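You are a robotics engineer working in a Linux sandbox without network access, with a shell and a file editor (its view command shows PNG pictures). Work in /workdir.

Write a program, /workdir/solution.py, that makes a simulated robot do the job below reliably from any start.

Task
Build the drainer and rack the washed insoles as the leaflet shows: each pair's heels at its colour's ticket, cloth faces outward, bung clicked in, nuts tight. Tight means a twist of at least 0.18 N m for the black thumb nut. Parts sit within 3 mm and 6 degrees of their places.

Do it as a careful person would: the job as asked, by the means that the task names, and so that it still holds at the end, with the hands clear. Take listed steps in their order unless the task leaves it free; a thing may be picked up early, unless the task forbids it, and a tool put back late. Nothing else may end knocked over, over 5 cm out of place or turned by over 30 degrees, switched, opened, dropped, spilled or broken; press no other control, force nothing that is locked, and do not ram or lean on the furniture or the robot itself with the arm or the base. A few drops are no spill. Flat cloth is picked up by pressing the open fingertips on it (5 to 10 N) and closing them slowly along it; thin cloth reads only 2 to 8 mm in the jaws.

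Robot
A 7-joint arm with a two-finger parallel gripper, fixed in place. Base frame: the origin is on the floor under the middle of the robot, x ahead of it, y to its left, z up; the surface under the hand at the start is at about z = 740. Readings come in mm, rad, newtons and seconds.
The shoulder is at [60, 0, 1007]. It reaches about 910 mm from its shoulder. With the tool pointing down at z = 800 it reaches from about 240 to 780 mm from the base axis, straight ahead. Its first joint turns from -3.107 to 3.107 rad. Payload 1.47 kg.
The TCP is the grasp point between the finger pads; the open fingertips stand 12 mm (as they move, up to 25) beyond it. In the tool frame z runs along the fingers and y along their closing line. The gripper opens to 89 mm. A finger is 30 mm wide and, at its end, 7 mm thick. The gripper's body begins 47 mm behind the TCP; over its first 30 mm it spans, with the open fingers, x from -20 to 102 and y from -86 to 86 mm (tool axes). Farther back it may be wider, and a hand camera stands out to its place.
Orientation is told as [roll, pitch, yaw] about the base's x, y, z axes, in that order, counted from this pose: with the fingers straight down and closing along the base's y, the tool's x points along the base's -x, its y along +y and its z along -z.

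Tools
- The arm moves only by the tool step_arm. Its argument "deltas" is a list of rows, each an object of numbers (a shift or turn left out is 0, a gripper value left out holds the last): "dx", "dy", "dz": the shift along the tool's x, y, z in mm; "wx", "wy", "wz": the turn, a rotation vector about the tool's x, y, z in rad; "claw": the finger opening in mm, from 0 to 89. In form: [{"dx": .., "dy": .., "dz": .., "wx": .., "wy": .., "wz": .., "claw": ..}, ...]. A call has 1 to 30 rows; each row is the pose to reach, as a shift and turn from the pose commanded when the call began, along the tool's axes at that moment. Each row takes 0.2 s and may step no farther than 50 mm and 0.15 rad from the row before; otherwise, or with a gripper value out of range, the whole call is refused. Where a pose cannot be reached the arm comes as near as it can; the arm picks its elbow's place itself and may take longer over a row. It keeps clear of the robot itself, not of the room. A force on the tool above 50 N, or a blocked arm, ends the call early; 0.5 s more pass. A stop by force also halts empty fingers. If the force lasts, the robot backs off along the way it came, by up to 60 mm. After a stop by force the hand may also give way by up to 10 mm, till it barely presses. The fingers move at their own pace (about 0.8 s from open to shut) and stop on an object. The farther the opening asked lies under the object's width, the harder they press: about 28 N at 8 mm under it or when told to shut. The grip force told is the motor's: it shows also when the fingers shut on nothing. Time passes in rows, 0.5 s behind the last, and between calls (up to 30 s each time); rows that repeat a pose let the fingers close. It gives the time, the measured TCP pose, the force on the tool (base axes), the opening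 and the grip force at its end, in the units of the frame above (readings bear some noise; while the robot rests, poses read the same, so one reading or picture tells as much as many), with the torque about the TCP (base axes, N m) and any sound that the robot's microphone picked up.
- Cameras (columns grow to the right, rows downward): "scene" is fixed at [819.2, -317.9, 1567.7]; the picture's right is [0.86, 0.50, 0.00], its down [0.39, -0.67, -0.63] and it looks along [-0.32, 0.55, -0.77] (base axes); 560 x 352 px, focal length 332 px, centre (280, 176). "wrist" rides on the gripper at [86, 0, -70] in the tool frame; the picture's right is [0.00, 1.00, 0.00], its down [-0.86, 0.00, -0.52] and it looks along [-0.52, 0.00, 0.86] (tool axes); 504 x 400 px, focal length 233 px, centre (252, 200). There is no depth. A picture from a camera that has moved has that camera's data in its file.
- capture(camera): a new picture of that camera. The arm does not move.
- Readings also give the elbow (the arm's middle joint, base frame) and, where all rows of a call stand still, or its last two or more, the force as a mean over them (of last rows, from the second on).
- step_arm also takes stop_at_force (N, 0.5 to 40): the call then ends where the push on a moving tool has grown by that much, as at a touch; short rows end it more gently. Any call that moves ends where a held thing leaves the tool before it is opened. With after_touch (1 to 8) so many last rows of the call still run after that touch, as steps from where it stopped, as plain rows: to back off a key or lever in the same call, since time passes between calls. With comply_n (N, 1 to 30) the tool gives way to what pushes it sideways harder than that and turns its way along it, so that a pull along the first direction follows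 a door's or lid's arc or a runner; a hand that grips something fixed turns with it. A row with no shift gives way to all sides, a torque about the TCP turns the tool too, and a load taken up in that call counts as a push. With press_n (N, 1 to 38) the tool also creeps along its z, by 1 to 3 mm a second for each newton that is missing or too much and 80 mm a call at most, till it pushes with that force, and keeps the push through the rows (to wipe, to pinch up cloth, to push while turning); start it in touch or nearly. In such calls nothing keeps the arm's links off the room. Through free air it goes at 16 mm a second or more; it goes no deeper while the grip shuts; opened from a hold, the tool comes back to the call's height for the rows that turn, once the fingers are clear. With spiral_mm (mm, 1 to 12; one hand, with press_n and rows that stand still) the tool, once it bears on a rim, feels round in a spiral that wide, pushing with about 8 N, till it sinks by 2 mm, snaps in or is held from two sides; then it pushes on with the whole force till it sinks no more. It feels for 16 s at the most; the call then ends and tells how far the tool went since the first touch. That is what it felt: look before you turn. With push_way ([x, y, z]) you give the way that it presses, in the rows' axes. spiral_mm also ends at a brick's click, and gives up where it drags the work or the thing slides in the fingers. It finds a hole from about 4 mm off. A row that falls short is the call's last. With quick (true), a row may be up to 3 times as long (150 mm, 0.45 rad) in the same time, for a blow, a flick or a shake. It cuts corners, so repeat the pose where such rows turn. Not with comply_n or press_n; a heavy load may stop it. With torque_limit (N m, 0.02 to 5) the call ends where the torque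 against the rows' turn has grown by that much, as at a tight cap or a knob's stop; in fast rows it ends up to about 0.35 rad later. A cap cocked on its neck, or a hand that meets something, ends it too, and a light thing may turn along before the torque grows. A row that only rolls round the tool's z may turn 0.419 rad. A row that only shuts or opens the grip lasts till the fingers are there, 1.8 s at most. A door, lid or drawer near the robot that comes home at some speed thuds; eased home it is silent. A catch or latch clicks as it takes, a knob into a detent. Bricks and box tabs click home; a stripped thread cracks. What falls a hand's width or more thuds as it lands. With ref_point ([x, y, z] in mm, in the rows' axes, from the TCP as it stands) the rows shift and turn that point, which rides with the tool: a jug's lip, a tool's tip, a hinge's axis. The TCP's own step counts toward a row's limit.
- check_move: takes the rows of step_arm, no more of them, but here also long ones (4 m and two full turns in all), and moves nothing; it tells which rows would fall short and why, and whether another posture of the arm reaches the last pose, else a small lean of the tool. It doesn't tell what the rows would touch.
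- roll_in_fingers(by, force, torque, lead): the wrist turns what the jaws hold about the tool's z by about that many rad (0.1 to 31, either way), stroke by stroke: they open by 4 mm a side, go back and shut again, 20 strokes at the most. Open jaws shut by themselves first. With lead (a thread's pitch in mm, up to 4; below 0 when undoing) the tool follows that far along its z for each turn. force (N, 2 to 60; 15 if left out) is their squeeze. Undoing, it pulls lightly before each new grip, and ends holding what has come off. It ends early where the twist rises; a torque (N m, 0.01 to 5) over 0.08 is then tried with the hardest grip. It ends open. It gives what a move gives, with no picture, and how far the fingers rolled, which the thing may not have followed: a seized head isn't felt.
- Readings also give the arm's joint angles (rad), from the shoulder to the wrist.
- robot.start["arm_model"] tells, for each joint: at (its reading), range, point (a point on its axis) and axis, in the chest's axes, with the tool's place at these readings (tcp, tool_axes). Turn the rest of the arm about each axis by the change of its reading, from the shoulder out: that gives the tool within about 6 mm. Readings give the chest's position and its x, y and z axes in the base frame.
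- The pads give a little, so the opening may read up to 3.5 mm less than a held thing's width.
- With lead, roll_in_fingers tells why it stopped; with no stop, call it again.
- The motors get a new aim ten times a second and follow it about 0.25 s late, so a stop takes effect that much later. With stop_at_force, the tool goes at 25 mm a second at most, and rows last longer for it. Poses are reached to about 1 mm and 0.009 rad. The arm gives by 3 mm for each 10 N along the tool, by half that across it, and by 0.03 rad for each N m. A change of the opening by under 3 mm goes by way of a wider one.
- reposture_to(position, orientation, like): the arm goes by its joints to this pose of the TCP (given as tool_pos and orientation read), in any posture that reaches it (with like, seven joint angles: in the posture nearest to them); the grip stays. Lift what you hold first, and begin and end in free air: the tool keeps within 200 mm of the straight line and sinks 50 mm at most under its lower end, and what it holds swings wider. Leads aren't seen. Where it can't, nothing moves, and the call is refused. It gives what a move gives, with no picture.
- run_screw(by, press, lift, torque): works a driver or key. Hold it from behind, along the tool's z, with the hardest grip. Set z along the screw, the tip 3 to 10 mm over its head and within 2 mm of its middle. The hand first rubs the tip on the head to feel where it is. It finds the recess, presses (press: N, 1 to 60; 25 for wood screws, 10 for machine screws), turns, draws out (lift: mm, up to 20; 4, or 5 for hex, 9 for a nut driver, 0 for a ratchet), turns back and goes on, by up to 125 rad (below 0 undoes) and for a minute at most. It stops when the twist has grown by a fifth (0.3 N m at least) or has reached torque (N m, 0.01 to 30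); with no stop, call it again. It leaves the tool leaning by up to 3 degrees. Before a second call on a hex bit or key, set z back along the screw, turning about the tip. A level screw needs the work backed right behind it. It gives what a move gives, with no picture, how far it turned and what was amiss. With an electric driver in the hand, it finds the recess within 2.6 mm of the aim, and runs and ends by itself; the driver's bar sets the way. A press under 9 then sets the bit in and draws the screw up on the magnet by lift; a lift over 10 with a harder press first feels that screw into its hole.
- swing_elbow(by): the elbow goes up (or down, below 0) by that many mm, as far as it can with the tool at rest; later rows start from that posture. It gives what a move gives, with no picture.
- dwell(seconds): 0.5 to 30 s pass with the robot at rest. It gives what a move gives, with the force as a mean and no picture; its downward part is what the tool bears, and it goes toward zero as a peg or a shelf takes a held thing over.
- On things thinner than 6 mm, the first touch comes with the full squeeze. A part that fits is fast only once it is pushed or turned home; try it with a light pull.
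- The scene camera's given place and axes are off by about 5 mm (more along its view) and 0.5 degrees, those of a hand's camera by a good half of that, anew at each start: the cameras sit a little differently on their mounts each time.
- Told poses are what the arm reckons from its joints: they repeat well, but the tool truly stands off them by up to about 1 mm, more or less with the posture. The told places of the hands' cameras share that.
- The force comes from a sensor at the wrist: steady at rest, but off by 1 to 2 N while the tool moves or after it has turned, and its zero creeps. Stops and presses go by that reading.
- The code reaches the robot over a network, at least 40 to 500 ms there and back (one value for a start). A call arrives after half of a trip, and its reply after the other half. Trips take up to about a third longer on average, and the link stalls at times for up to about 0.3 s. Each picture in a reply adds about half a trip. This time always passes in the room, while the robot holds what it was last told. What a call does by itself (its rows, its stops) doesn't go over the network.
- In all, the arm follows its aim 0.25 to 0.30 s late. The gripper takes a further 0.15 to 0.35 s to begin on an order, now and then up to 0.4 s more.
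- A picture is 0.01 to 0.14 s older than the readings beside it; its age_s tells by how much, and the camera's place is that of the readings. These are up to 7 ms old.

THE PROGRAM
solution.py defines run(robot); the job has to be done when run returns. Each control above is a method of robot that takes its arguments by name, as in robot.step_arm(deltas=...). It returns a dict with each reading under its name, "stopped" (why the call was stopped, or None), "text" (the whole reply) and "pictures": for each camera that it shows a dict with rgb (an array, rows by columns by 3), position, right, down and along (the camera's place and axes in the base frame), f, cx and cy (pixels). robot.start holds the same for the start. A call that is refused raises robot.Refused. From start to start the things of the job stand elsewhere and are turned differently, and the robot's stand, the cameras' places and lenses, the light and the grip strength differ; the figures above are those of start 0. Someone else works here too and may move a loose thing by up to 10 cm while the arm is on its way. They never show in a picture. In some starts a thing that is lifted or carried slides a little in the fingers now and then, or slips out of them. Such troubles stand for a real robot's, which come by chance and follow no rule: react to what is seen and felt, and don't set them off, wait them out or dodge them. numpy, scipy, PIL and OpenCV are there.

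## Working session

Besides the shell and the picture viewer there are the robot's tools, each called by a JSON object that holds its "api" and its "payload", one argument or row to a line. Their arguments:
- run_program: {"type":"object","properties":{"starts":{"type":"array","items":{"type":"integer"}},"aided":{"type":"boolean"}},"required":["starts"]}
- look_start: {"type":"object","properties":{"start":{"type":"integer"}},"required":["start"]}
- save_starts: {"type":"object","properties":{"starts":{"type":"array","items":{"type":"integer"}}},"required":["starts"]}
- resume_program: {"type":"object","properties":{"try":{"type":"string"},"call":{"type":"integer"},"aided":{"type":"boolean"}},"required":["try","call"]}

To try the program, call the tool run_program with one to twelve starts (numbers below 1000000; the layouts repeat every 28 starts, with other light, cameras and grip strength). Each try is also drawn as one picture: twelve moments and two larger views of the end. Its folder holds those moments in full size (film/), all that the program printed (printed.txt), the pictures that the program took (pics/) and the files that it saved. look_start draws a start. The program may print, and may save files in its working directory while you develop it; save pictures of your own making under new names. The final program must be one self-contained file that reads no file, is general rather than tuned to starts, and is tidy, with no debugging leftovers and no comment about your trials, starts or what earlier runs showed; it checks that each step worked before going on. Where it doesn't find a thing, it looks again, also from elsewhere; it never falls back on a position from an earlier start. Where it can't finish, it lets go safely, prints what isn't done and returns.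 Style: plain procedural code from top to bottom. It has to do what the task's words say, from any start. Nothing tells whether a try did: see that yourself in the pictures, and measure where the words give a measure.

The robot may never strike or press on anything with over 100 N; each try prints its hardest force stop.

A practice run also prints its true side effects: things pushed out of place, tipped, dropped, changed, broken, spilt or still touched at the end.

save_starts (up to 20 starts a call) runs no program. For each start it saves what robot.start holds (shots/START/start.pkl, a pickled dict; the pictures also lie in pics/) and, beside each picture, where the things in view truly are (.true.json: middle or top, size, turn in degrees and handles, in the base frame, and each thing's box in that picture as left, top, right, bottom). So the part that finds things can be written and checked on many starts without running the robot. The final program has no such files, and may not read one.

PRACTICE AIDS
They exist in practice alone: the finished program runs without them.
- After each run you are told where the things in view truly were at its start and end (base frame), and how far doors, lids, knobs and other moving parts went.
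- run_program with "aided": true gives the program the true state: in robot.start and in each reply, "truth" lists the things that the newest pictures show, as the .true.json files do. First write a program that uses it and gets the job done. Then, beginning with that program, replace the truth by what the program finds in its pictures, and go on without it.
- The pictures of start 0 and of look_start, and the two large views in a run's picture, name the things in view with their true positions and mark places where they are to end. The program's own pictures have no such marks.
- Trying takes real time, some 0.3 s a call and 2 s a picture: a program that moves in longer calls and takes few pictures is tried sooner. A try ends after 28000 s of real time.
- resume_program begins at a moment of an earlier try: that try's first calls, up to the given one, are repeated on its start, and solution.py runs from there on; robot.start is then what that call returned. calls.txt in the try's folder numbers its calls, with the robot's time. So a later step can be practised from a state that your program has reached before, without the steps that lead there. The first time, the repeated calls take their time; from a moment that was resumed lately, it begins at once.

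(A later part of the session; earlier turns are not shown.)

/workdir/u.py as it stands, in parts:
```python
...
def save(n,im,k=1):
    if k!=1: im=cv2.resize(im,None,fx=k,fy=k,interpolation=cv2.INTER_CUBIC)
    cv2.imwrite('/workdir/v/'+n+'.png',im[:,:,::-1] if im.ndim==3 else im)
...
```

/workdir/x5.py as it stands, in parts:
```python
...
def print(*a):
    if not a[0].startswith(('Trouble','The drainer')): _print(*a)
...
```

```bash
cd /workdir && rm -rf src_045 && cp -r src src_045 && cp solution.py final_045.py && cat m42.py && sed -n 1860,2004p solution.py
```

```text
import numpy as np
# pan xy, combs, 8 insoles, handle, tickets (None where not listed)
D={512:((514,-51),[(505,-112),(525,8)],[(420,-19),(448,-24),(475,-29),(503,-33),(531,-38),(558,-43),(586,-48),(614,-54)],(515,-52),[(410,-167),(464,-177),(520,-186),(576,-195)],-9),
513:((399,325),[(359,278),(439,369)],[(335,401),(357,382),(378,364),(398,345),(419,326),(440,309),(460,289),(483,271)],(399,323),[(248,282),(290,244),(332,207),(374,170)],-42),
514:((393,398),[(349,357),(436,439)],[(338,480),(357,460),(376,439),(395,418),(413,399),(433,378),(451,357),(472,337)],(392,398),[(240,369),(278,328),(316,287),(356,247)],-47),
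515:((536,-81),[(541,-20),(533,-140)],[(634,-102),(605,-101),(578,-99),(549,-97),(521,-95),(494,-93),(466,-91),(437,-88)],(537,-80),[None,None,None,(461,57)],176),
516:((457,41),[(395,39),(516,44)],[(468,139),(468,111),(470,84),(471,56),(472,27),(473,-1),(474,-29),(474,-56)],(456,41),[(321,120),(324,64),(325,8),(328,-49)],-88),
517:((498,67),[(437,68),(557,67)],[(513,164),(513,137),(513,109),(513,81),(512,53),(513,26),(513,-3),(513,-31)],(497,68),[(366,151),(365,95),(365,40),(366,-17)],-90),
518:((486,100),[(476,160),(497,42)],[(585,104),(558,98),(531,93),(503,88),(476,84),(448,78),(420,74),(392,70)],(487,101),[None,(490,235),(436,226),(381,216)],-170),
519:((410,424),[(364,384),(454,464)],[(355,506),(375,486),(394,466),(412,445),(430,423),(449,403),(467,381),(486,361)],(409,423),[(256,399),(293,357),(330,315),(368,274)],-48),
520:((458,44),[(397,47),(517,42)],[(475,141),(475,113),(475,85),(473,58),(471,30),(470,2),(468,-27),(467,-55)],(456,44),[(329,133),(326,76),(325,21),(322,-36)],-92),
521:((512,65),[(450,66),(571,65)],[(527,163),(527,136),(528,107),(528,79),(526,51),(526,23),(526,-4),(525,-33)],(510,66),[(380,149),(379,93),(380,38),(380,-19)],-90),
522:((467,312),[(425,355),(509,270)],[(548,370),(528,350),(508,330),(488,311),(468,292),(447,272),(428,252),(407,233)],(467,313),[(434,465),(395,426),(355,386),(315,348)],-136),
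523:((509,-52),[(449,-54),(569,-51)],[(522,46),(522,18),(523,-10),(524,-38),(524,-66),(526,-94),(525,-122),(527,-150)],(508,-53),[(375,28),(377,-28),(377,-84),(379,-140)],-88)}
for s,(p,c,i,h,t,y) in D.items():
    seats=[(0,-60),(0,60)]+[(x,15.7) for x in range(-98,99,28)]+[(0,0)]+[(x,-131.1) for x in(-84,-28,28,84)]
    got=c+i+[h]+t;k=[n for n,g in enumerate(got) if g];G=np.array([got[n] for n in k],float);S=np.array([seats[n] for n in k])
    def err(a):
        a=np.radians(a);R=np.array([[np.cos(a),-np.sin(a)],[np.sin(a),np.cos(a)]]);return (G-p)@R+(0,1)-S
    a=min(y+np.linspace(-.5,.5,11),key=lambda a:(err(a)**2).sum());e=np.linalg.norm(err(a),axis=1)
    print(s,'combs %.1f insoles %.1f handle %.1f tickets %.1f'%(e[:2].max(),e[2:10].max(),e[10],e[11:].max()))
    reach_for(nut, grip, 37)
    trim, snug, peak = pose(*(STATE['aim'] - nut['pose'] @ grip)[:3, 3]), False, 0.0
    top, last = raised(nut['pose'], min(nut['turned'] / (2 * np.pi), THREAD)), nut['turned'] + 2 * np.pi * (THREAD + 3)
    while peak < TIGHT:
        angles = np.linspace(swing, -swing, int(2 * swing / (0.04 if snug else 0.14)) + 2)
        drops = np.minimum((nut['turned'] + swing - angles) / (2 * np.pi), THREAD)
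        path = [trim @ raised(top, -drop) @ pose(yaw=angle) @ grip for angle, drop in zip(angles, drops)]
        move_round(path[0], nut['pose'][:3, 3])
        unloaded = twist_about(nut)
        set_claw(0)
        if abs(STATE['opening'] - 27) > 3:
            set_claw(37)
            nut['base'] = nut['base'] if nut['turned'] else None
            raise RuntimeError('the fingers did not get hold of it')
        if snug:
            for frame in path[1:]:
                follow([frame])
                peak = max(peak, twist_about(nut) - unloaded)
                if peak > TIGHT + 0.07:
                    break
            snug = peak > 0.1
        else:
            snug = bool(follow(path[1:], torque_limit=0.12)['stopped'])
        nut['turned'] += abs(turn_of(STATE['tool'] @ inv(path[0]))[2])
        nut['pose'] = raised(top, -min(nut['turned'] / (2 * np.pi), THREAD))
        set_claw(37)
        if nut['turned'] > last:
            nut.update(pose=rolled(nut, nut['pose'], np.pi), turned=0.0)
            raise RuntimeError('it turns without getting tight, so it will be tried the other way up')
    move(within_reach(raised(STATE['aim'], 30)), 13)
    if nut['turned'] < 2 * np.pi * (THREAD - 3):
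        raise RuntimeError('it jams before it is down')


def twist_about(nut):
    lever = (STATE['tool'][:3, 3] - nut['pose'][:3, 3]) / 1000
    return (STATE['torque'] + np.cross(lever, STATE['force']))[2]


def move_round(goal, centre):
    """Go to the goal on an arc round the upright through the centre."""
    turn = turn_of(STATE['aim'] @ inv(goal))[2]
    angles = np.linspace(turn, 0, int(abs(turn) / 0.14) + 2)[1:]
    if follow([pose(*centre, angle) @ pose(*-centre) @ goal for angle in angles])['stopped']:
        raise RuntimeError('the turn back was stopped')


def install(part, seat):
    """Bring a part to its seat, trying again after whatever goes wrong; tell whether it is there."""
    pan, kind, disturbed = first_of('pan'), part['kind'], False
    for _ in range(ATTEMPTS):
        try:
            if STATE['held'] is not None:
                put_aside()
            for other in others_than(part):
                if other.pop('astray', False):
                    locate(other, True)
            if part['base'] is not pan:
                locate(part, disturbed)
            elif kind == 'nut' and part['pose'][2, 2] > 0:
                tighten(part)
                return True
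            targets = [pan['pose'] @ seat @ turn for turn in turns_of(part)]
            plan = choose_grip(part, grips_of(part), targets, HOVER[kind])
            if plan is None:
                disturbed = kind == 'insole'  # it sinks into the slots as it is let go
                if not fetch(part):
                    disturbed = True
                    if not (pluck(part) or make_room(part)):
                        nudge(part)
                continue
            place, disturbed = inv(pan['pose']) @ plan['target'], True
            offset = inv(plan['target']) @ part['pose']
            if kind == 'insole' and norm(offset[1:3, 3]) < 8 and norm(turn_of(offset)) < 0.2:
                take(part, plan, 8)  # it need only slide along its slots
                touch_down(part, plan['target'], pan)
            else:
                take(part, plan)
                put(part, place)
            # The bung was heard to click in; a nut is judged as it is tightened.
            if kind == 'bung' or kind != 'nut' and is_seated(part, place):
                return True
        except (RuntimeError, STATE['robot'].Refused) as trouble:
            print(f"Trouble with the {part['colour']} {kind}: {trouble}.")
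            disturbed = True
    return False


def steps():
    """The parts with their seats in the pan's frame, in the leaflet's order."""
    def parts(kind, colour=None):
        found = [item for item in THINGS if item['kind'] == kind and colour in (None, item['colour'])]
        return sorted(found, key=lambda item: -item.get('cloth', 0))

    order = [(first_of('bung'), pose(z=9))]
    order += zip(parts('comb'), (pose(0, 60, FLOOR), pose(0, -60, FLOOR)))
    order += [(parts('ticket', colour)[0], pose(x, SLOT_Y, FLOOR + 2)) for colour, x in zip(PAIRS, SLOTS)]
    for colour, x in zip(PAIRS, SLOTS):
        order += zip(parts('insole', colour), [pose(x + side, 15.7, FLOOR + 14, np.pi / 2) for side in (-14, 14)])
    order += zip(parts('post'), (pose(-ROD_X, 0, FLOOR), pose(ROD_X, 0, FLOOR)))
    order += [(first_of('handle'), pose(z=FLOOR + 135))]
    order += zip(parts('nut'), [pose(x, 0, FLOOR + 147 + THREAD) for x in (-ROD_X, ROD_X)])
    return order


def review(rack):
    """Look at the racked insoles again and bring back any that later work has pushed; name those that stay amiss."""
    STATE['fell'] = False
    return [f"{part['colour']} insole" for part, seat in rack if not (is_seated(part, seat) or install(part, seat))]


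def clear_hand():
    """Set down what is still held, open the fingers a little and raise the hand."""
    try:
        if STATE['held'] is not None:
            put_aside()
        set_claw(STATE['opening'] + 8)
        follow(way_up(STATE['aim'], 130))
    except (RuntimeError, STATE['robot'].Refused) as trouble:
        print(f'The hand could not get clear: {trouble}.')


def run(robot):
    THINGS.clear()
    STATE.update(robot=robot, arm=robot.start['arm_model'], table=740.0, gain=np.ones(3), held=None, fell=False)
    note(robot.start)
    picture, camera = robot.start['pictures']['wrist'], np.eye(4)
    camera[:3] = np.c_[picture['right'], picture['down'], picture['along'], picture['position']]
    STATE.update(aim=STATE['tool'], mount=inv(STATE['tool']) @ twist(camera[:3, 3], turn_of(camera)))
    left = ['the whole job']
    try:
        survey()
        order = steps()
        left = [f"{part['colour']} {part['kind']}" for part, _ in order]
        rack = [(part, seat) for part, seat in order if part['kind'] == 'insole']
        for part, seat in order:
            if not install(part, seat):
                break
            left.pop(0)
            if part is rack[-1][0] or STATE['fell'] and part['kind'] in ('post', 'handle', 'nut'):
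                left += review(rack)
    except (LookupError, RuntimeError, robot.Refused) as trouble:
        print(f'Stopped: {trouble}.')
    clear_hand()
    print(f"Not done: {', '.join(left)}." if left else 'The drainer is built and the insoles are racked.')
```

{"api": "run_program", "payload": {
  "starts": [531,533,535,539,540,541,542,543,544,545,546,547]
}}

```text
start 531: the program ran to its end; ended at 1887 s after 965 calls; force stops 0; side effects: none; picture: runs/045_start531/film.png
truly, at the start (base frame, mm): drainer pan middle [425.0, 297.0, 824.0], turned -47.0 degrees; slotted comb middle [571.0, 182.0, 764.0], turned 44.0 degrees; slotted comb middle [662.0, 166.0, 764.0], turned 46.0 degrees; washed grey insole middle [220.0, 495.0, 792.0], turned -47.0 degrees; washed grey insole middle [162.0, 557.0, 792.0], turned -47.0 degrees; grey ticket middle [570.0, -26.0, 764.0], turned -51.0 degrees; washed blue insole middle [258.0, 454.0, 791.0], turned -47.0 degrees; washed blue insole middle [124.0, 598.0, 791.0], turned -47.0 degrees; blue ticket middle [515.0, 42.0, 764.0], turned -51.0 degrees; washed orange insole middle [182.0, 536.0, 789.0], turned -47.0 degrees; washed orange insole middle [239.0, 475.0, 789.0], turned -47.0 degrees; orange ticket middle [597.0, -61.0, 764.0], turned -51.0 degrees; washed purple insole middle [143.0, 577.0, 788.0], turned -47.0 degrees; washed purple insole middle [201.0, 516.0, 788.0], turned -47.0 degrees; purple ticket middle [542.0, 8.0, 764.0], turned -51.0 degrees; carrying handle middle [716.0, 158.0, 746.0], turned 45.0 degrees
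truly, at the end (base frame, mm): drainer pan middle [425.0, 296.0, 824.0], turned -47.0 degrees; slotted comb middle [380.0, 254.0, 772.0], turned 133.0 degrees; slotted comb middle [468.0, 337.0, 772.0], turned -47.0 degrees; washed grey insole middle [368.0, 378.0, 806.0], turned -47.0 degrees; washed grey insole middle [387.0, 358.0, 806.0], turned -46.0 degrees; grey ticket middle [271.0, 267.0, 770.0], turned 133.0 degrees; washed blue insole middle [407.0, 337.0, 805.0], turned -47.0 degrees; washed blue insole middle [425.0, 317.0, 805.0], turned -47.0 degrees; blue ticket middle [309.0, 227.0, 770.0], turned -47.0 degrees; washed orange insole middle [445.0, 297.0, 803.0], turned -47.0 degrees; washed orange insole middle [464.0, 277.0, 803.0], turned -46.0 degrees; orange ticket middle [348.0, 186.0, 770.0], turned -47.0 degrees; washed purple insole middle [483.0, 256.0, 802.0], turned -47.0 degrees; washed purple insole middle [502.0, 234.0, 802.0], turned -46.0 degrees; purple ticket middle [385.0, 145.0, 770.0], turned -47.0 degrees; carrying handle middle [424.0, 295.0, 889.0], turned -47.0 degrees
Trouble with the red bung: the fingers did not get hold of it.
The drainer is built and the insoles are racked.

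start 533: the program ran to its end; ended at 1726 s after 1035 calls; force stops 0; side effects: none; picture: runs/045_start533/film.png
truly, at the start (base frame, mm): drainer pan middle [483.0, -4.0, 824.0], turned -90.0 degrees; slotted comb middle [512.0, -204.0, 764.0], turned 4.0 degrees; slotted comb middle [509.0, -270.0, 764.0], turned 14.0 degrees; washed grey insole middle [524.0, 273.0, 792.0], turned -86.0 degrees; washed grey insole middle [518.0, 357.0, 792.0], turned -86.0 degrees; grey ticket middle [316.0, -311.0, 764.0], turned -90.0 degrees; washed blue insole middle [527.0, 217.0, 791.0], turned -86.0 degrees; washed blue insole middle [515.0, 413.0, 791.0], turned -86.0 degrees; blue ticket middle [316.0, -223.0, 764.0], turned -90.0 degrees; washed orange insole middle [520.0, 329.0, 789.0], turned -86.0 degrees; washed orange insole middle [525.0, 245.0, 789.0], turned -86.0 degrees; orange ticket middle [317.0, -355.0, 764.0], turned -90.0 degrees; washed purple insole middle [516.0, 385.0, 788.0], turned -86.0 degrees; washed purple insole middle [522.0, 301.0, 788.0], turned -86.0 degrees; purple ticket middle [316.0, -267.0, 764.0], turned -90.0 degrees; carrying handle middle [676.0, -412.0, 746.0], turned -93.0 degrees
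truly, at the end (base frame, mm): drainer pan middle [483.0, -4.0, 824.0], turned -90.0 degrees; slotted comb middle [543.0, -3.0, 772.0], turned -90.0 degrees; slotted comb middle [422.0, -4.0, 772.0], turned -89.0 degrees; washed grey insole middle [498.0, 95.0, 806.0], turned -90.0 degrees; washed grey insole middle [498.0, 66.0, 806.0], turned -90.0 degrees; grey ticket middle [350.0, 78.0, 770.0], turned 90.0 degrees; washed blue insole middle [498.0, 38.0, 805.0], turned -90.0 degrees; washed blue insole middle [498.0, 10.0, 805.0], turned -89.0 degrees; blue ticket middle [350.0, 23.0, 770.0], turned 90.0 degrees; washed orange insole middle [498.0, -18.0, 803.0], turned -89.0 degrees; washed orange insole middle [499.0, -47.0, 803.0], turned -90.0 degrees; orange ticket middle [351.0, -33.0, 770.0], turned -90.0 degrees; washed purple insole middle [499.0, -74.0, 802.0], turned -90.0 degrees; washed purple insole middle [498.0, -102.0, 802.0], turned -90.0 degrees; purple ticket middle [351.0, -89.0, 770.0], turned -90.0 degrees; carrying handle middle [482.0, -5.0, 889.0], turned 90.0 degrees
The drainer is built and the insoles are racked.

start 535: the program ran to its end; ended at 1966 s after 991 calls; force stops 0; side effects: none; picture: runs/045_start535/film.png
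truly, at the start (base frame, mm): drainer pan middle [410.0, 291.0, 824.0], turned -44.0 degrees; slotted comb middle [617.0, 181.0, 764.0], turned 48.0 degrees; slotted comb middle [646.0, 151.0, 764.0], turned 45.0 degrees; washed grey insole middle [289.0, 561.0, 792.0], turned -35.0 degrees; washed grey insole middle [220.0, 609.0, 792.0], turned -35.0 degrees; grey ticket middle [533.0, 11.0, 764.0], turned -45.0 degrees; washed blue insole middle [334.0, 528.0, 791.0], turned -35.0 degrees; washed blue insole middle [174.0, 641.0, 791.0], turned -35.0 degrees; blue ticket middle [470.0, 73.0, 764.0], turned -45.0 degrees; washed orange insole middle [243.0, 593.0, 789.0], turned -35.0 degrees; washed orange insole middle [312.0, 545.0, 789.0], turned -35.0 degrees; orange ticket middle [564.0, -20.0, 764.0], turned -45.0 degrees; washed purple insole middle [197.0, 625.0, 788.0], turned -35.0 degrees; washed purple insole middle [266.0, 577.0, 788.0], turned -35.0 degrees; purple ticket middle [501.0, 42.0, 764.0], turned -45.0 degrees; carrying handle middle [770.0, 275.0, 746.0], turned -43.0 degrees
truly, at the end (base frame, mm): drainer pan middle [410.0, 290.0, 824.0], turned -44.0 degrees; slotted comb middle [367.0, 246.0, 772.0], turned -44.0 degrees; slotted comb middle [451.0, 333.0, 772.0], turned 136.0 degrees; washed grey insole middle [350.0, 369.0, 806.0], turned -44.0 degrees; washed grey insole middle [370.0, 350.0, 806.0], turned -44.0 degrees; grey ticket middle [257.0, 253.0, 770.0], turned 136.0 degrees; washed blue insole middle [390.0, 330.0, 805.0], turned -45.0 degrees; washed blue insole middle [410.0, 311.0, 805.0], turned -44.0 degrees; blue ticket middle [297.0, 215.0, 770.0], turned -44.0 degrees; washed orange insole middle [430.0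, 292.0, 803.0], turned -44.0 degrees; washed orange insole middle [450.0, 273.0, 803.0], turned -44.0 degrees; orange ticket middle [338.0, 176.0, 770.0], turned -44.0 degrees; washed purple insole middle [470.0, 252.0, 802.0], turned -44.0 degrees; washed purple insole middle [490.0, 232.0, 802.0], turned -44.0 degrees; purple ticket middle [378.0, 137.0, 770.0], turned -44.0 degrees; carrying handle middle [408.0, 290.0, 889.0], turned 136.0 degrees
Trouble with the white comb: it slipped out of the fingers.
The drainer is built and the insoles are racked.

start 539: the program ran to its end; ended at 1652 s after 936 calls; force stops 0; side effects: none; picture: runs/045_start539/film.png
truly, at the start (base frame, mm): drainer pan middle [405.0, 39.0, 824.0], turned -89.0 degrees; slotted comb middle [495.0, -150.0, 764.0], turned 0.0 degrees; slotted comb middle [438.0, -197.0, 764.0], turned -3.0 degrees; washed grey insole middle [480.0, 349.0, 792.0], turned -102.0 degrees; washed grey insole middle [497.0, 431.0, 792.0], turned -102.0 degrees; grey ticket middle [276.0, -293.0, 764.0], turned -91.0 degrees; washed blue insole middle [468.0, 294.0, 791.0], turned -102.0 degrees; washed blue insole middle [509.0, 486.0, 791.0], turned -102.0 degrees; blue ticket middle [277.0, -205.0, 764.0], turned -91.0 degrees; washed orange insole middle [491.0, 404.0, 789.0], turned -102.0 degrees; washed orange insole middle [474.0, 322.0, 789.0], turned -102.0 degrees; orange ticket middle [275.0, -337.0, 764.0], turned -91.0 degrees; washed purple insole middle [503.0, 459.0, 788.0], turned -102.0 degrees; washed purple insole middle [485.0, 377.0, 788.0], turned -102.0 degrees; purple ticket middle [276.0, -249.0, 764.0], turned -91.0 degrees; carrying handle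 middle [490.0, -267.0, 746.0], turned 2.0 degrees
truly, at the end (base frame, mm): drainer pan middle [405.0, 39.0, 824.0], turned -89.0 degrees; slotted comb middle [344.0, 38.0, 772.0], turned 91.0 degrees; slotted comb middle [465.0, 40.0, 772.0], turned 91.0 degrees; washed grey insole middle [418.0, 137.0, 806.0], turned -89.0 degrees; washed grey insole middle [419.0, 109.0, 806.0], turned -89.0 degrees; grey ticket middle [271.0, 120.0, 770.0], turned 91.0 degrees; washed blue insole middle [419.0, 81.0, 805.0], turned -89.0 degrees; washed blue insole middle [420.0, 54.0, 805.0], turned -89.0 degrees; blue ticket middle [272.0, 63.0, 770.0], turned 91.0 degrees; washed orange insole middle [420.0, 26.0, 803.0], turned -89.0 degrees; washed orange insole middle [421.0, -2.0, 803.0], turned -89.0 degrees; orange ticket middle [274.0, 8.0, 770.0], turned -88.0 degrees; washed purple insole middle [422.0, -30.0, 802.0], turned -89.0 degrees; washed purple insole middle [422.0, -58.0, 802.0], turned -89.0 degrees; purple ticket middle [274.0, -48.0, 770.0], turned -89.0 degrees; carrying handle middle [404.0, 40.0, 889.0], turned 91.0 degrees
The drainer is built and the insoles are racked.

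start 540: the program ran to its end; ended at 2383 s after 971 calls; force stops 0; side effects: none; picture: runs/045_start540/film.png
truly, at the start (base frame, mm): drainer pan middle [514.0, -51.0, 824.0], turned -9.0 degrees; slotted comb middle [563.0, -251.0, 764.0], turned -3.0 degrees; slotted comb middle [575.0, -296.0, 764.0], turned -3.0 degrees; washed grey insole middle [461.0, 251.0, 792.0], turned -91.0 degrees; washed grey insole middle [463.0, 335.0, 792.0], turned -91.0 degrees; grey ticket middle [346.0, -348.0, 764.0], turned -91.0 degrees; washed blue insole middle [460.0, 195.0, 791.0], turned -91.0 degrees; washed blue insole middle [464.0, 391.0, 791.0], turned -91.0 degrees; blue ticket middle [347.0, -260.0, 764.0], turned -91.0 degrees; washed orange insole middle [462.0, 307.0, 789.0], turned -91.0 degrees; washed orange insole middle [460.0, 223.0, 789.0], turned -91.0 degrees; orange ticket middle [345.0, -392.0, 764.0], turned -91.0 degrees; washed purple insole middle [464.0, 363.0, 788.0], turned -91.0 degrees; washed purple insole middle [462.0, 279.0, 788.0], turned -91.0 degrees; purple ticket middle [347.0, -304.0, 764.0], turned -91.0 degrees; carrying handle middle [541.0, -354.0, 746.0], turned 2.0 degrees
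truly, at the end (base frame, mm): drainer pan middle [514.0, -51.0, 824.0], turned -9.0 degrees; slotted comb middle [504.0, -111.0, 772.0], turned -9.0 degrees; slotted comb middle [523.0, 7.0, 772.0], turned -9.0 degrees; washed grey insole middle [419.0, -20.0, 806.0], turned -9.0 degrees; washed grey insole middle [446.0, -25.0, 806.0], turned -9.0 degrees; washed blue insole middle [474.0, -29.0, 805.0], turned -9.0 degrees; washed blue insole middle [502.0, -33.0, 805.0], turned -9.0 degrees; blue ticket middle [465.0, -177.0, 770.0], turned -9.0 degrees; washed orange insole middle [529.0, -39.0, 803.0], turned -9.0 degrees; washed orange insole middle [558.0, -43.0, 803.0], turned -9.0 degrees; orange ticket middle [520.0, -186.0, 770.0], turned -9.0 degrees; washed purple insole middle [585.0, -48.0, 802.0], turned -9.0 degrees; washed purple insole middle [613.0, -54.0, 802.0], turned -9.0 degrees; purple ticket middle [575.0, -195.0, 770.0], turned -9.0 degrees; carrying handle middle [514.0, -52.0, 889.0], turned -10.0 degrees; handle post middle [377.0, -30.0, 815.0], turned -69.0 degrees
Trouble with the red bung: it is not where it was.
Trouble with the black post: it did not go home.
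The drainer is built and the insoles are racked.

start 541: the program ran to its end; ended at 2261 s after 1120 calls; force stops 0; side effects: none; picture: runs/045_start541/film.png
truly, at the start (base frame, mm): drainer pan middle [399.0, 325.0, 824.0], turned -42.0 degrees; slotted comb middle [581.0, 216.0, 764.0], turned 47.0 degrees; slotted comb middle [596.0, 173.0, 764.0], turned 45.0 degrees; washed grey insole middle [208.0, 587.0, 792.0], turned -16.0 degrees; washed grey insole middle [128.0, 611.0, 792.0], turned -16.0 degrees; grey ticket middle [527.0, 7.0, 764.0], turned -43.0 degrees; washed blue insole middle [262.0, 571.0, 791.0], turned -16.0 degrees; washed blue insole middle [74.0, 627.0, 791.0], turned -16.0 degrees; blue ticket middle [463.0, 67.0, 764.0], turned -43.0 degrees; washed orange insole middle [154.0, 603.0, 789.0], turned -16.0 degrees; washed orange insole middle [235.0, 579.0, 789.0], turned -16.0 degrees; orange ticket middle [559.0, -24.0, 764.0], turned -43.0 degrees; washed purple insole middle [101.0, 619.0, 788.0], turned -16.0 degrees; washed purple insole middle [181.0, 595.0, 788.0], turned -16.0 degrees; purple ticket middle [495.0, 37.0, 764.0], turned -43.0 degrees; carrying handle middle [676.0, 196.0, 746.0], turned 46.0 degrees
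truly, at the end (base frame, mm): drainer pan middle [399.0, 325.0, 824.0], turned -41.0 degrees; slotted comb middle [359.0, 279.0, 772.0], turned -42.0 degrees; slotted comb middle [438.0, 369.0, 772.0], turned -41.0 degrees; washed grey insole middle [335.0, 400.0, 806.0], turned -42.0 degrees; washed grey insole middle [357.0, 382.0, 806.0], turned -41.0 degrees; grey ticket middle [249.0, 282.0, 770.0], turned 139.0 degrees; washed blue insole middle [378.0, 364.0, 805.0], turned -41.0 degrees; washed blue insole middle [399.0, 346.0, 805.0], turned -41.0 degrees; blue ticket middle [291.0, 245.0, 770.0], turned -41.0 degrees; washed orange insole middle [419.0, 326.0, 803.0], turned -41.0 degrees; washed orange insole middle [441.0, 308.0, 803.0], turned -41.0 degrees; orange ticket middle [332.0, 207.0, 770.0], turned 138.0 degrees; washed purple insole middle [461.0, 289.0, 802.0], turned -41.0 degrees; washed purple insole middle [483.0, 271.0, 802.0], turned -41.0 degrees; purple ticket middle [374.0, 170.0, 770.0], turned -42.0 degrees; carrying handle middle [399.0, 323.0, 889.0], turned -42.0 degrees
Trouble with the orange ticket: it slipped out of the fingers.
Trouble with the black post: it did not go home.
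Trouble with the black post: it slipped out of the fingers.
The drainer is built and the insoles are racked.

start 542: the program ran to its end; ended at 1601 s after 920 calls; force stops 0; side effects: none; picture: runs/045_start542/film.png
truly, at the start (base frame, mm): drainer pan middle [393.0, 399.0, 824.0], turned -46.0 degrees; slotted comb middle [554.0, 254.0, 764.0], turned -132.0 degrees; slotted comb middle [567.0, 211.0, 764.0], turned 46.0 degrees; washed grey insole middle [221.0, 632.0, 792.0], turned -45.0 degrees; washed grey insole middle [162.0, 691.0, 792.0], turned -45.0 degrees; grey ticket middle [465.0, 53.0, 764.0], turned -43.0 degrees; washed blue insole middle [261.0, 592.0, 791.0], turned -45.0 degrees; washed blue insole middle [122.0, 730.0, 791.0], turned -45.0 degrees; blue ticket middle [401.0, 113.0, 764.0], turned -43.0 degrees; washed orange insole middle [182.0, 671.0, 789.0], turned -45.0 degrees; washed orange insole middle [241.0, 612.0, 789.0], turned -45.0 degrees; orange ticket middle [497.0, 23.0, 764.0], turned -43.0 degrees; washed purple insole middle [142.0, 711.0, 788.0], turned -45.0 degrees; washed purple insole middle [202.0, 651.0, 788.0], turned -45.0 degrees; purple ticket middle [433.0, 83.0, 764.0], turned -43.0 degrees; carrying handle middle [638.0, 218.0, 746.0], turned 43.0 degrees
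truly, at the end (base frame, mm): drainer pan middle [393.0, 398.0, 824.0], turned -46.0 degrees; slotted comb middle [348.0, 357.0, 772.0], turned -46.0 degrees; slotted comb middle [436.0, 439.0, 772.0], turned 134.0 degrees; washed grey insole middle [336.0, 480.0, 806.0], turned -46.0 degrees; washed grey insole middle [355.0, 460.0, 806.0], turned -46.0 degrees; grey ticket middle [239.0, 369.0, 770.0], turned 134.0 degrees; washed blue insole middle [375.0, 440.0, 805.0], turned -46.0 degrees; washed blue insole middle [394.0, 420.0, 805.0], turned -46.0 degrees; blue ticket middle [278.0, 327.0, 770.0], turned 133.0 degrees; washed orange insole middle [412.0, 398.0, 803.0], turned -46.0 degrees; washed orange insole middle [433.0, 379.0, 803.0], turned -46.0 degrees; orange ticket middle [316.0, 288.0, 770.0], turned 133.0 degrees; washed purple insole middle [451.0, 358.0, 802.0], turned -46.0 degrees; washed purple insole middle [470.0, 337.0, 802.0], turned -47.0 degrees; purple ticket middle [355.0, 247.0, 770.0], turned -47.0 degrees; carrying handle middle [391.0, 398.0, 889.0], turned 133.0 degrees
Trouble with the black nut: it is not where it was.
The drainer is built and the insoles are racked.

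start 543: the program ran to its end; ended at 1838 s after 936 calls; force stops 0; side effects: none; picture: runs/045_start543/film.png
truly, at the start (base frame, mm): drainer pan middle [536.0, -81.0, 824.0], turned 176.0 degrees; slotted comb middle [299.0, -457.0, 764.0], turned -87.0 degrees; slotted comb middle [584.0, -292.0, 764.0], turned -12.0 degrees; washed grey insole middle [495.0, 215.0, 792.0], turned -75.0 degrees; washed grey insole middle [473.0, 296.0, 792.0], turned -75.0 degrees; grey ticket middle [343.0, -347.0, 764.0], turned -90.0 degrees; washed blue insole middle [509.0, 161.0, 791.0], turned -75.0 degrees; washed blue insole middle [459.0, 350.0, 791.0], turned -75.0 degrees; blue ticket middle [343.0, -259.0, 764.0], turned -90.0 degrees; washed orange insole middle [481.0, 269.0, 789.0], turned -75.0 degrees; washed orange insole middle [502.0, 188.0, 789.0], turned -75.0 degrees; orange ticket middle [343.0, -391.0, 764.0], turned -90.0 degrees; washed purple insole middle [466.0, 323.0, 788.0], turned -75.0 degrees; washed purple insole middle [488.0, 242.0, 788.0], turned -75.0 degrees; purple ticket middle [343.0, -303.0, 764.0], turned -90.0 degrees; carrying handle middle [532.0, -363.0, 746.0], turned 0.0 degrees
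truly, at the end (base frame, mm): drainer pan middle [536.0, -81.0, 824.0], turned 176.0 degrees; slotted comb middle [532.0, -140.0, 772.0], turned -4.0 degrees; slotted comb middle [540.0, -20.0, 772.0], turned -4.0 degrees; washed grey insole middle [633.0, -102.0, 806.0], turned 176.0 degrees; washed grey insole middle [604.0, -100.0, 806.0], turned 176.0 degrees; washed blue insole middle [576.0, -99.0, 805.0], turned 176.0 degrees; washed blue insole middle [548.0, -97.0, 805.0], turned 176.0 degrees; washed orange insole middle [521.0, -95.0, 803.0], turned 176.0 degrees; washed orange insole middle [493.0, -93.0, 803.0], turned 176.0 degrees; washed purple insole middle [465.0, -91.0, 802.0], turned 176.0 degrees; washed purple insole middle [437.0, -89.0, 802.0], turned 176.0 degrees; purple ticket middle [461.0, 56.0, 770.0], turned -4.0 degrees; carrying handle middle [536.0, -80.0, 889.0], turned -4.0 degrees; handle post middle [398.0, -71.0, 815.0], turned -79.0 degrees; handle post middle [673.0, -90.0, 815.0], turned -65.0 degrees; drain bung middle [536.0, -80.0, 760.0], turned 176.0 degrees
Trouble with the black nut: it is not where it was.
The drainer is built and the insoles are racked.

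start 544: the program ran to its end; ended at 1509 s after 882 calls; force stops 0; side effects: none; picture: runs/045_start544/film.png
truly, at the start (base frame, mm): drainer pan middle [457.0, 41.0, 824.0], turned -88.0 degrees; slotted comb middle [492.0, -163.0, 764.0], turned -3.0 degrees; slotted comb middle [513.0, -200.0, 764.0], turned 0.0 degrees; washed grey insole middle [508.0, 344.0, 792.0], turned -90.0 degrees; washed grey insole middle [508.0, 428.0, 792.0], turned -90.0 degrees; grey ticket middle [313.0, -288.0, 764.0], turned -96.0 degrees; washed blue insole middle [508.0, 288.0, 791.0], turned -90.0 degrees; washed blue insole middle [508.0, 484.0, 791.0], turned -90.0 degrees; blue ticket middle [321.0, -200.0, 764.0], turned -96.0 degrees; washed orange insole middle [508.0, 400.0, 789.0], turned -90.0 degrees; washed orange insole middle [508.0, 316.0, 789.0], turned -90.0 degrees; orange ticket middle [308.0, -332.0, 764.0], turned -96.0 degrees; washed purple insole middle [508.0, 456.0, 788.0], turned -90.0 degrees; washed purple insole middle [508.0, 372.0, 788.0], turned -90.0 degrees; purple ticket middle [317.0, -244.0, 764.0], turned -96.0 degrees; carrying handle middle [534.0, -245.0, 746.0], turned 1.0 degrees
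truly, at the end (base frame, mm): drainer pan middle [457.0, 41.0, 824.0], turned -88.0 degrees; slotted comb middle [396.0, 39.0, 772.0], turned 92.0 degrees; slotted comb middle [516.0, 43.0, 772.0], turned 92.0 degrees; washed grey insole middle [468.0, 139.0, 806.0], turned -88.0 degrees; washed grey insole middle [470.0, 111.0, 806.0], turned -88.0 degrees; grey ticket middle [322.0, 120.0, 770.0], turned 92.0 degrees; washed blue insole middle [470.0, 83.0, 805.0], turned -88.0 degrees; washed blue insole middle [471.0, 55.0, 805.0], turned -88.0 degrees; blue ticket middle [323.0, 64.0, 770.0], turned 92.0 degrees; washed orange insole middle [472.0, 27.0, 803.0], turned -88.0 degrees; washed orange insole middle [473.0, 0.0, 803.0], turned -88.0 degrees; orange ticket middle [326.0, 8.0, 770.0], turned -88.0 degrees; washed purple insole middle [474.0, -28.0, 802.0], turned -88.0 degrees; washed purple insole middle [475.0, -56.0, 802.0], turned -88.0 degrees; purple ticket middle [328.0, -48.0, 770.0], turned -88.0 degrees; carrying handle middle [455.0, 41.0, 889.0], turned 92.0 degrees
The drainer is built and the insoles are racked.

start 545: the program ran to its end; ended at 1897 s after 961 calls; force stops 0; side effects: none; picture: runs/045_start545/film.png
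truly, at the start (base frame, mm): drainer pan middle [498.0, 67.0, 824.0], turned -90.0 degrees; slotted comb middle [497.0, -130.0, 764.0], turned -2.0 degrees; slotted comb middle [510.0, -231.0, 764.0], turned 0.0 degrees; washed grey insole middle [549.0, 341.0, 792.0], turned -93.0 degrees; washed grey insole middle [554.0, 424.0, 792.0], turned -93.0 degrees; grey ticket middle [329.0, -222.0, 764.0], turned -93.0 degrees; washed blue insole middle [546.0, 285.0, 791.0], turned -93.0 degrees; washed blue insole middle [557.0, 480.0, 791.0], turned -93.0 degrees; blue ticket middle [334.0, -134.0, 764.0], turned -93.0 degrees; washed orange insole middle [552.0, 397.0, 789.0], turned -93.0 degrees; washed orange insole middle [547.0, 313.0, 789.0], turned -93.0 degrees; orange ticket middle [327.0, -265.0, 764.0], turned -93.0 degrees; washed purple insole middle [556.0, 452.0, 788.0], turned -93.0 degrees; washed purple insole middle [551.0, 369.0, 788.0], turned -93.0 degrees; purple ticket middle [332.0, -178.0, 764.0], turned -93.0 degrees; carrying handle middle [728.0, -413.0, 746.0], turned -97.0 degrees
truly, at the end (base frame, mm): drainer pan middle [498.0, 67.0, 824.0], turned -90.0 degrees; slotted comb middle [438.0, 67.0, 772.0], turned -90.0 degrees; slotted comb middle [558.0, 67.0, 772.0], turned 90.0 degrees; washed grey insole middle [513.0, 165.0, 806.0], turned -90.0 degrees; washed grey insole middle [513.0, 138.0, 806.0], turned -90.0 degrees; grey ticket middle [366.0, 150.0, 770.0], turned 90.0 degrees; washed blue insole middle [513.0, 109.0, 805.0], turned -90.0 degrees; washed blue insole middle [513.0, 81.0, 805.0], turned -90.0 degrees; blue ticket middle [366.0, 95.0, 770.0], turned 90.0 degrees; washed orange insole middle [513.0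, 53.0, 803.0], turned -90.0 degrees; washed orange insole middle [513.0, 25.0, 803.0], turned -90.0 degrees; orange ticket middle [365.0, 39.0, 770.0], turned 90.0 degrees; washed purple insole middle [513.0, -3.0, 802.0], turned -90.0 degrees; washed purple insole middle [513.0, -31.0, 802.0], turned -90.0 degrees; purple ticket middle [366.0, -17.0, 770.0], turned -90.0 degrees; carrying handle middle [496.0, 67.0, 889.0], turned -90.0 degrees
The drainer is built and the insoles are racked.

start 546: the program ran to its end; ended at 2014 s after 923 calls; force stops 0; side effects: none; picture: runs/045_start546/film.png
truly, at the start (base frame, mm): drainer pan middle [486.0, 100.0, 824.0], turned -170.0 degrees; slotted comb middle [539.0, -104.0, 764.0], turned 0.0 degrees; slotted comb middle [512.0, -153.0, 764.0], turned -4.0 degrees; washed grey insole middle [477.0, 405.0, 792.0], turned -99.0 degrees; washed grey insole middle [491.0, 488.0, 792.0], turned -99.0 degrees; grey ticket middle [329.0, -228.0, 764.0], turned -84.0 degrees; washed blue insole middle [468.0, 350.0, 791.0], turned -99.0 degrees; washed blue insole middle [500.0, 543.0, 791.0], turned -99.0 degrees; blue ticket middle [320.0, -141.0, 764.0], turned -84.0 degrees; washed orange insole middle [486.0, 460.0, 789.0], turned -99.0 degrees; washed orange insole middle [472.0, 378.0, 789.0], turned -99.0 degrees; orange ticket middle [334.0, -272.0, 764.0], turned -84.0 degrees; washed purple insole middle [495.0, 516.0, 788.0], turned -99.0 degrees; washed purple insole middle [481.0, 433.0, 788.0], turned -99.0 degrees; purple ticket middle [325.0, -184.0, 764.0], turned -84.0 degrees; carrying handle middle [636.0, -198.0, 746.0], turned 0.0 degrees
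truly, at the end (base frame, mm): drainer pan middle [486.0, 100.0, 824.0], turned -170.0 degrees; slotted comb middle [476.0, 161.0, 772.0], turned 10.0 degrees; slotted comb middle [497.0, 42.0, 772.0], turned 10.0 degrees; washed grey insole middle [586.0, 103.0, 806.0], turned -170.0 degrees; washed grey insole middle [558.0, 98.0, 806.0], turned -170.0 degrees; grey ticket middle [547.0, 245.0, 770.0], turned 10.0 degrees; washed blue insole middle [531.0, 94.0, 805.0], turned -170.0 degrees; washed blue insole middle [503.0, 89.0, 805.0], turned -170.0 degrees; blue ticket middle [491.0, 236.0, 770.0], turned 10.0 degrees; washed orange insole middle [475.0, 84.0, 803.0], turned -170.0 degrees; washed orange insole middle [449.0, 78.0, 803.0], turned -170.0 degrees; orange ticket middle [437.0, 225.0, 770.0], turned 11.0 degrees; washed purple insole middle [420.0, 74.0, 802.0], turned -170.0 degrees; washed purple insole middle [392.0, 70.0, 802.0], turned -170.0 degrees; purple ticket middle [381.0, 216.0, 770.0], turned 10.0 degrees; carrying handle middle [485.0, 102.0, 889.0], turned 10.0 degrees
The drainer is built and the insoles are racked.

start 547: the program ran to its end; ended at 1813 s after 924 calls; force stops 0; side effects: none; picture: runs/045_start547/film.png
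truly, at the start (base frame, mm): drainer pan middle [410.0, 424.0, 824.0], turned -48.0 degrees; slotted comb middle [553.0, 264.0, 764.0], turned -151.0 degrees; slotted comb middle [569.0, 568.0, 764.0], turned 121.0 degrees; washed grey insole middle [175.0, 603.0, 792.0], turned -54.0 degrees; washed grey insole middle [126.0, 671.0, 792.0], turned -54.0 degrees; grey ticket middle [503.0, 80.0, 764.0], turned -40.0 degrees; washed blue insole middle [208.0, 557.0, 791.0], turned -54.0 degrees; washed blue insole middle [93.0, 716.0, 791.0], turned -54.0 degrees; blue ticket middle [435.0, 136.0, 764.0], turned -40.0 degrees; washed orange insole middle [142.0, 648.0, 789.0], turned -54.0 degrees; washed orange insole middle [191.0, 580.0, 789.0], turned -54.0 degrees; orange ticket middle [537.0, 52.0, 764.0], turned -40.0 degrees; washed purple insole middle [109.0, 694.0, 788.0], turned -54.0 degrees; washed purple insole middle [159.0, 625.0, 788.0], turned -54.0 degrees; purple ticket middle [469.0, 108.0, 764.0], turned -40.0 degrees; carrying handle middle [694.0, 278.0, 746.0], turned 39.0 degrees
truly, at the end (base frame, mm): drainer pan middle [410.0, 424.0, 824.0], turned -48.0 degrees; slotted comb middle [454.0, 464.0, 772.0], turned -48.0 degrees; slotted comb middle [364.0, 383.0, 772.0], turned 132.0 degrees; washed grey insole middle [356.0, 507.0, 806.0], turned -48.0 degrees; washed grey insole middle [375.0, 486.0, 806.0], turned -49.0 degrees; grey ticket middle [256.0, 399.0, 770.0], turned 132.0 degrees; washed blue insole middle [394.0, 465.0, 805.0], turned -49.0 degrees; washed blue insole middle [411.0, 444.0, 805.0], turned -49.0 degrees; blue ticket middle [293.0, 357.0, 770.0], turned 132.0 degrees; washed orange insole middle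 [429.0, 423.0, 803.0], turned -48.0 degrees; washed orange insole middle [449.0, 403.0, 803.0], turned -48.0 degrees; orange ticket middle [329.0, 316.0, 770.0], turned 132.0 degrees; washed purple insole middle [468.0, 382.0, 802.0], turned -48.0 degrees; washed purple insole middle [486.0, 361.0, 802.0], turned -48.0 degrees; purple ticket middle [367.0, 273.0, 770.0], turned -49.0 degrees; carrying handle middle [409.0, 423.0, 889.0], turned 131.0 degrees
The drainer is built and the insoles are racked.
```

```bash
cd /workdir && cat > m45.py <<'E'
import numpy as np
D={531:((425,296),[(380,254),(468,337)],[(368,378),(387,358),(407,337),(425,317),(445,297),(464,277),(483,256),(502,234)],(424,295),[(271,267),(309,227),(348,186),(385,145)],-47),
533:((483,-4),[(422,-4),(543,-3)],[(498,95),(498,66),(498,38),(498,10),(498,-18),(499,-47),(499,-74),(498,-102)],(482,-5),[(350,78),(350,23),(351,-33),(351,-89)],-90),
535:((410,290),[(367,246),(451,333)],[(350,369),(370,350),(390,330),(410,311),(430,292),(450,273),(470,252),(490,232)],(408,290),[(257,253),(297,215),(338,176),(378,137)],-44),
539:((405,39),[(344,38),(465,40)],[(418,137),(419,109),(419,81),(420,54),(420,26),(421,-2),(422,-30),(422,-58)],(404,40),[(271,120),(272,63),(274,8),(274,-48)],-89),
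540:((514,-51),[(504,-111),(523,7)],[(419,-20),(446,-25),(474,-29),(502,-33),(529,-39),(558,-43),(585,-48),(613,-54)],(514,-52),[None,(465,-177),(520,-186),(575,-195)],-9),
541:((399,325),[(359,279),(438,369)],[(335,400),(357,382),(378,364),(399,346),(419,326),(441,308),(461,289),(483,271)],(399,323),[(249,282),(291,245),(332,207),(374,170)],-41),
542:((393,398),[(348,357),(436,439)],[(336,480),(355,460),(375,440),(394,420),(412,398),(433,379),(451,358),(470,337)],(391,398),[(239,369),(278,327),(316,288),(355,247)],-46),
543:((536,-81),[(540,-20),(532,-140)],[(633,-102),(604,-100),(576,-99),(548,-97),(521,-95),(493,-93),(465,-91),(437,-89)],(536,-80),[None,None,None,(461,56)],176),
544:((457,41),[(396,39),(516,43)],[(468,139),(470,111),(470,83),(471,55),(472,27),(473,0),(474,-28),(475,-56)],(455,41),[(322,120),(323,64),(326,8),(328,-48)],-88),
545:((498,67),[(438,67),(558,67)],[(513,165),(513,138),(513,109),(513,81),(513,53),(513,25),(513,-3),(513,-31)],(496,67),[(366,150),(366,95),(365,39),(366,-17)],-90),
546:((486,100),[(476,161),(497,42)],[(586,103),(558,98),(531,94),(503,89),(475,84),(449,78),(420,74),(392,70)],(485,102),[(547,245),(491,236),(437,225),(381,216)],-170),
547:((410,424),[(364,383),(454,464)],[(356,507),(375,486),(394,465),(411,444),(429,423),(449,403),(468,382),(486,361)],(409,423),[(256,399),(293,357),(329,316),(367,273)],-48)}
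for s,(p,c,i,h,t,y) in D.items():
    seats=[(0,-60),(0,60)]+[(x,15.7) for x in range(-98,99,28)]+[(0,0)]+[(x,-131.1) for x in(-84,-28,28,84)]
    got=c+i+[h]+t;k=[n for n,g in enumerate(got) if g];G=np.array([got[n] for n in k],float);S=np.array([seats[n] for n in k])
    def err(a):
        a=np.radians(a);R=np.array([[np.cos(a),-np.sin(a)],[np.sin(a),np.cos(a)]]);return (G-p)@R+(0,1)-S
    a=min(y+np.linspace(-.5,.5,11),key=lambda a:(err(a)**2).sum());e=np.linalg.norm(err(a),axis=1)
    print(s,'combs %.1f insoles %.1f handle %.1f tickets %.1f'%(e[:2].max(),e[2:10].max(),e[10],e[11:].max()))
E
python m45.py; ls runs/045_start541 runs/045_start541/film; python -c "
from PIL import Image
print(Image.open('runs/045_start541/film.png').size)
import glob
for f in sorted(glob.glob('runs/045_start541/film/*')): print(f, Image.open(f).size)"; cmp solution.py final_045.py && echo same
```

```text
531 combs 0.8 insoles 1.7 handle 0.4 tickets 0.9
533 combs 1.2 insoles 1.5 handle 1.0 tickets 1.1
535 combs 0.7 insoles 1.8 handle 1.5 tickets 1.1
539 combs 1.1 insoles 1.0 handle 1.0 tickets 1.0
540 combs 0.8 insoles 1.4 handle 0.2 tickets 0.5
541 combs 0.5 insoles 1.0 handle 1.4 tickets 0.7
542 combs 1.2 insoles 1.7 handle 1.4 tickets 1.3
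543 combs 0.2 insoles 1.1 handle 0.1 tickets 0.4
544 combs 0.2 insoles 1.0 handle 1.0 tickets 1.0
545 combs 1.0 insoles 1.1 handle 1.0 tickets 1.0
546 combs 1.0 insoles 1.9 handle 1.3 tickets 1.2
547 combs 0.8 insoles 1.3 handle 0.4 tickets 1.0
runs/045_start541:
calls.txt
film
film.png
pics
printed.txt
solution.py

runs/045_start541/film:
00_0s.png
01_50s.png
02_117s.png
03_207s.png
04_325s.png
05_512s.png
06_778s.png
07_964s.png
08_1186s.png
09_1466s.png
10_1901s.png
11_2261s.png
(1280, 1000)
runs/045_start541/film/00_0s.png (640, 400)
runs/045_start541/film/01_50s.png (640, 400)
runs/045_start541/film/02_117s.png (640, 400)
runs/045_start541/film/03_207s.png (640, 400)
runs/045_start541/film/04_325s.png (640, 400)
runs/045_start541/film/05_512s.png (640, 400)
runs/045_start541/film/06_778s.png (640, 400)
runs/045_start541/film/07_964s.png (640, 400)
runs/045_start541/film/08_1186s.png (640, 400)
runs/045_start541/film/09_1466s.png (640, 400)
runs/045_start541/film/10_1901s.png (640, 400)
runs/045_start541/film/11_2261s.png (640, 400)
same
```

View /workdir/runs/045_start541/film.png

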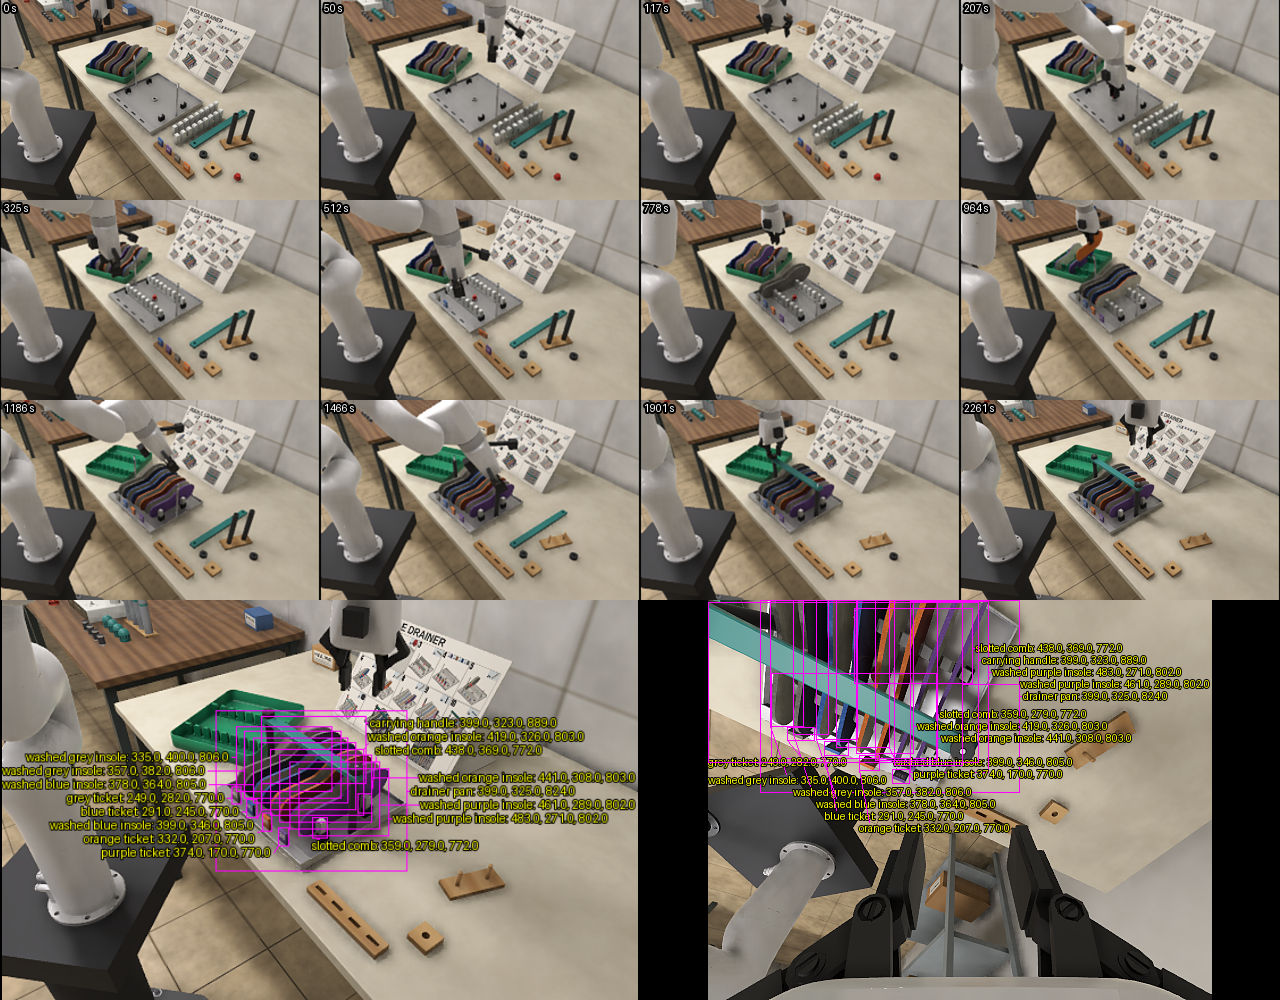

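```bash
cd /workdir && mkdir -p v && python - <<'E'
from PIL import Image, ImageDraw
import glob
S=[531,533,535,539,540,541,542,543,544,545,546,547]
M=Image.new('RGB',(640*3,400*4))
for n,s in enumerate(S):
    im=Image.open(glob.glob(f'runs/045_start{s}/film/11_*')[0]).convert('RGB')
    ImageDraw.Draw(im).text((5,5),str(s),fill=(255,255,0))
    M.paste(im,(640*(n%3),400*(n//3)))
M.save('v/end45.png')
E
ls runs/045_start541/pics | tail -30; ls runs/045_start541/pics | wc -l; grep -n capture runs/045_start544/calls.txt | tail -30; cat v2.py
```

```text
899_wrist.json
899_wrist.png
902_wrist.json
902_wrist.png
905_wrist.json
905_wrist.png
908_wrist.json
908_wrist.png
911_wrist.json
911_wrist.png
914_wrist.json
914_wrist.png
917_wrist.json
917_wrist.png
920_wrist.json
920_wrist.png
923_wrist.json
923_wrist.png
929_wrist.json
929_wrist.png
936_wrist.json
936_wrist.png
971_wrist.json
971_wrist.png
974_wrist.json
974_wrist.png
979_wrist.json
979_wrist.png
988_wrist.json
988_wrist.png
348
539:539 856.5 s capture
542:542 859.3 s capture
545:545 862.5 s capture
548:548 865.5 s capture
551:551 868.6 s capture
554:554 871.5 s capture
557:557 874.5 s capture
560:560 878.1 s capture
563:563 882.0 s capture
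566:566 884.8 s capture
569:569 887.8 s capture
572:572 891.4 s capture
575:575 894.6 s capture
580:580 903.4 s capture
588:588 922.4 s capture
601:601 946.8 s capture
604:604 950.9 s capture
609:609 961.2 s capture
616:616 975.9 s capture
632:632 1001.7 s capture
635:635 1004.5 s capture
640:640 1011.4 s capture
647:647 1025.0 s capture
682:682 1057.9 s capture
685:685 1061.1 s capture
690:690 1068.6 s capture
697:697 1088.0 s capture
785:785 1289.6 s capture
790:790 1297.2 s capture
797:797 1310.2 s capture
import sys,cv2,glob,numpy as np
cols=int(sys.argv[1]);run=sys.argv[2];ims=[]
F=sorted(glob.glob(f'runs/{run}/pics/*wrist.png'),key=lambda f:int(f.split('/')[-1].split('_')[0]))
for n in sys.argv[3].split(','):
    im=cv2.imread(F[int(n)]);cv2.putText(im,n,(5,18),0,0.6,(0,0,255),2);ims.append(im)
while len(ims)%cols: ims.append(ims[0]*0)
cv2.imwrite('v/a.png',np.vstack([np.hstack(ims[i:i+cols]) for i in range(0,len(ims),cols)]))
```

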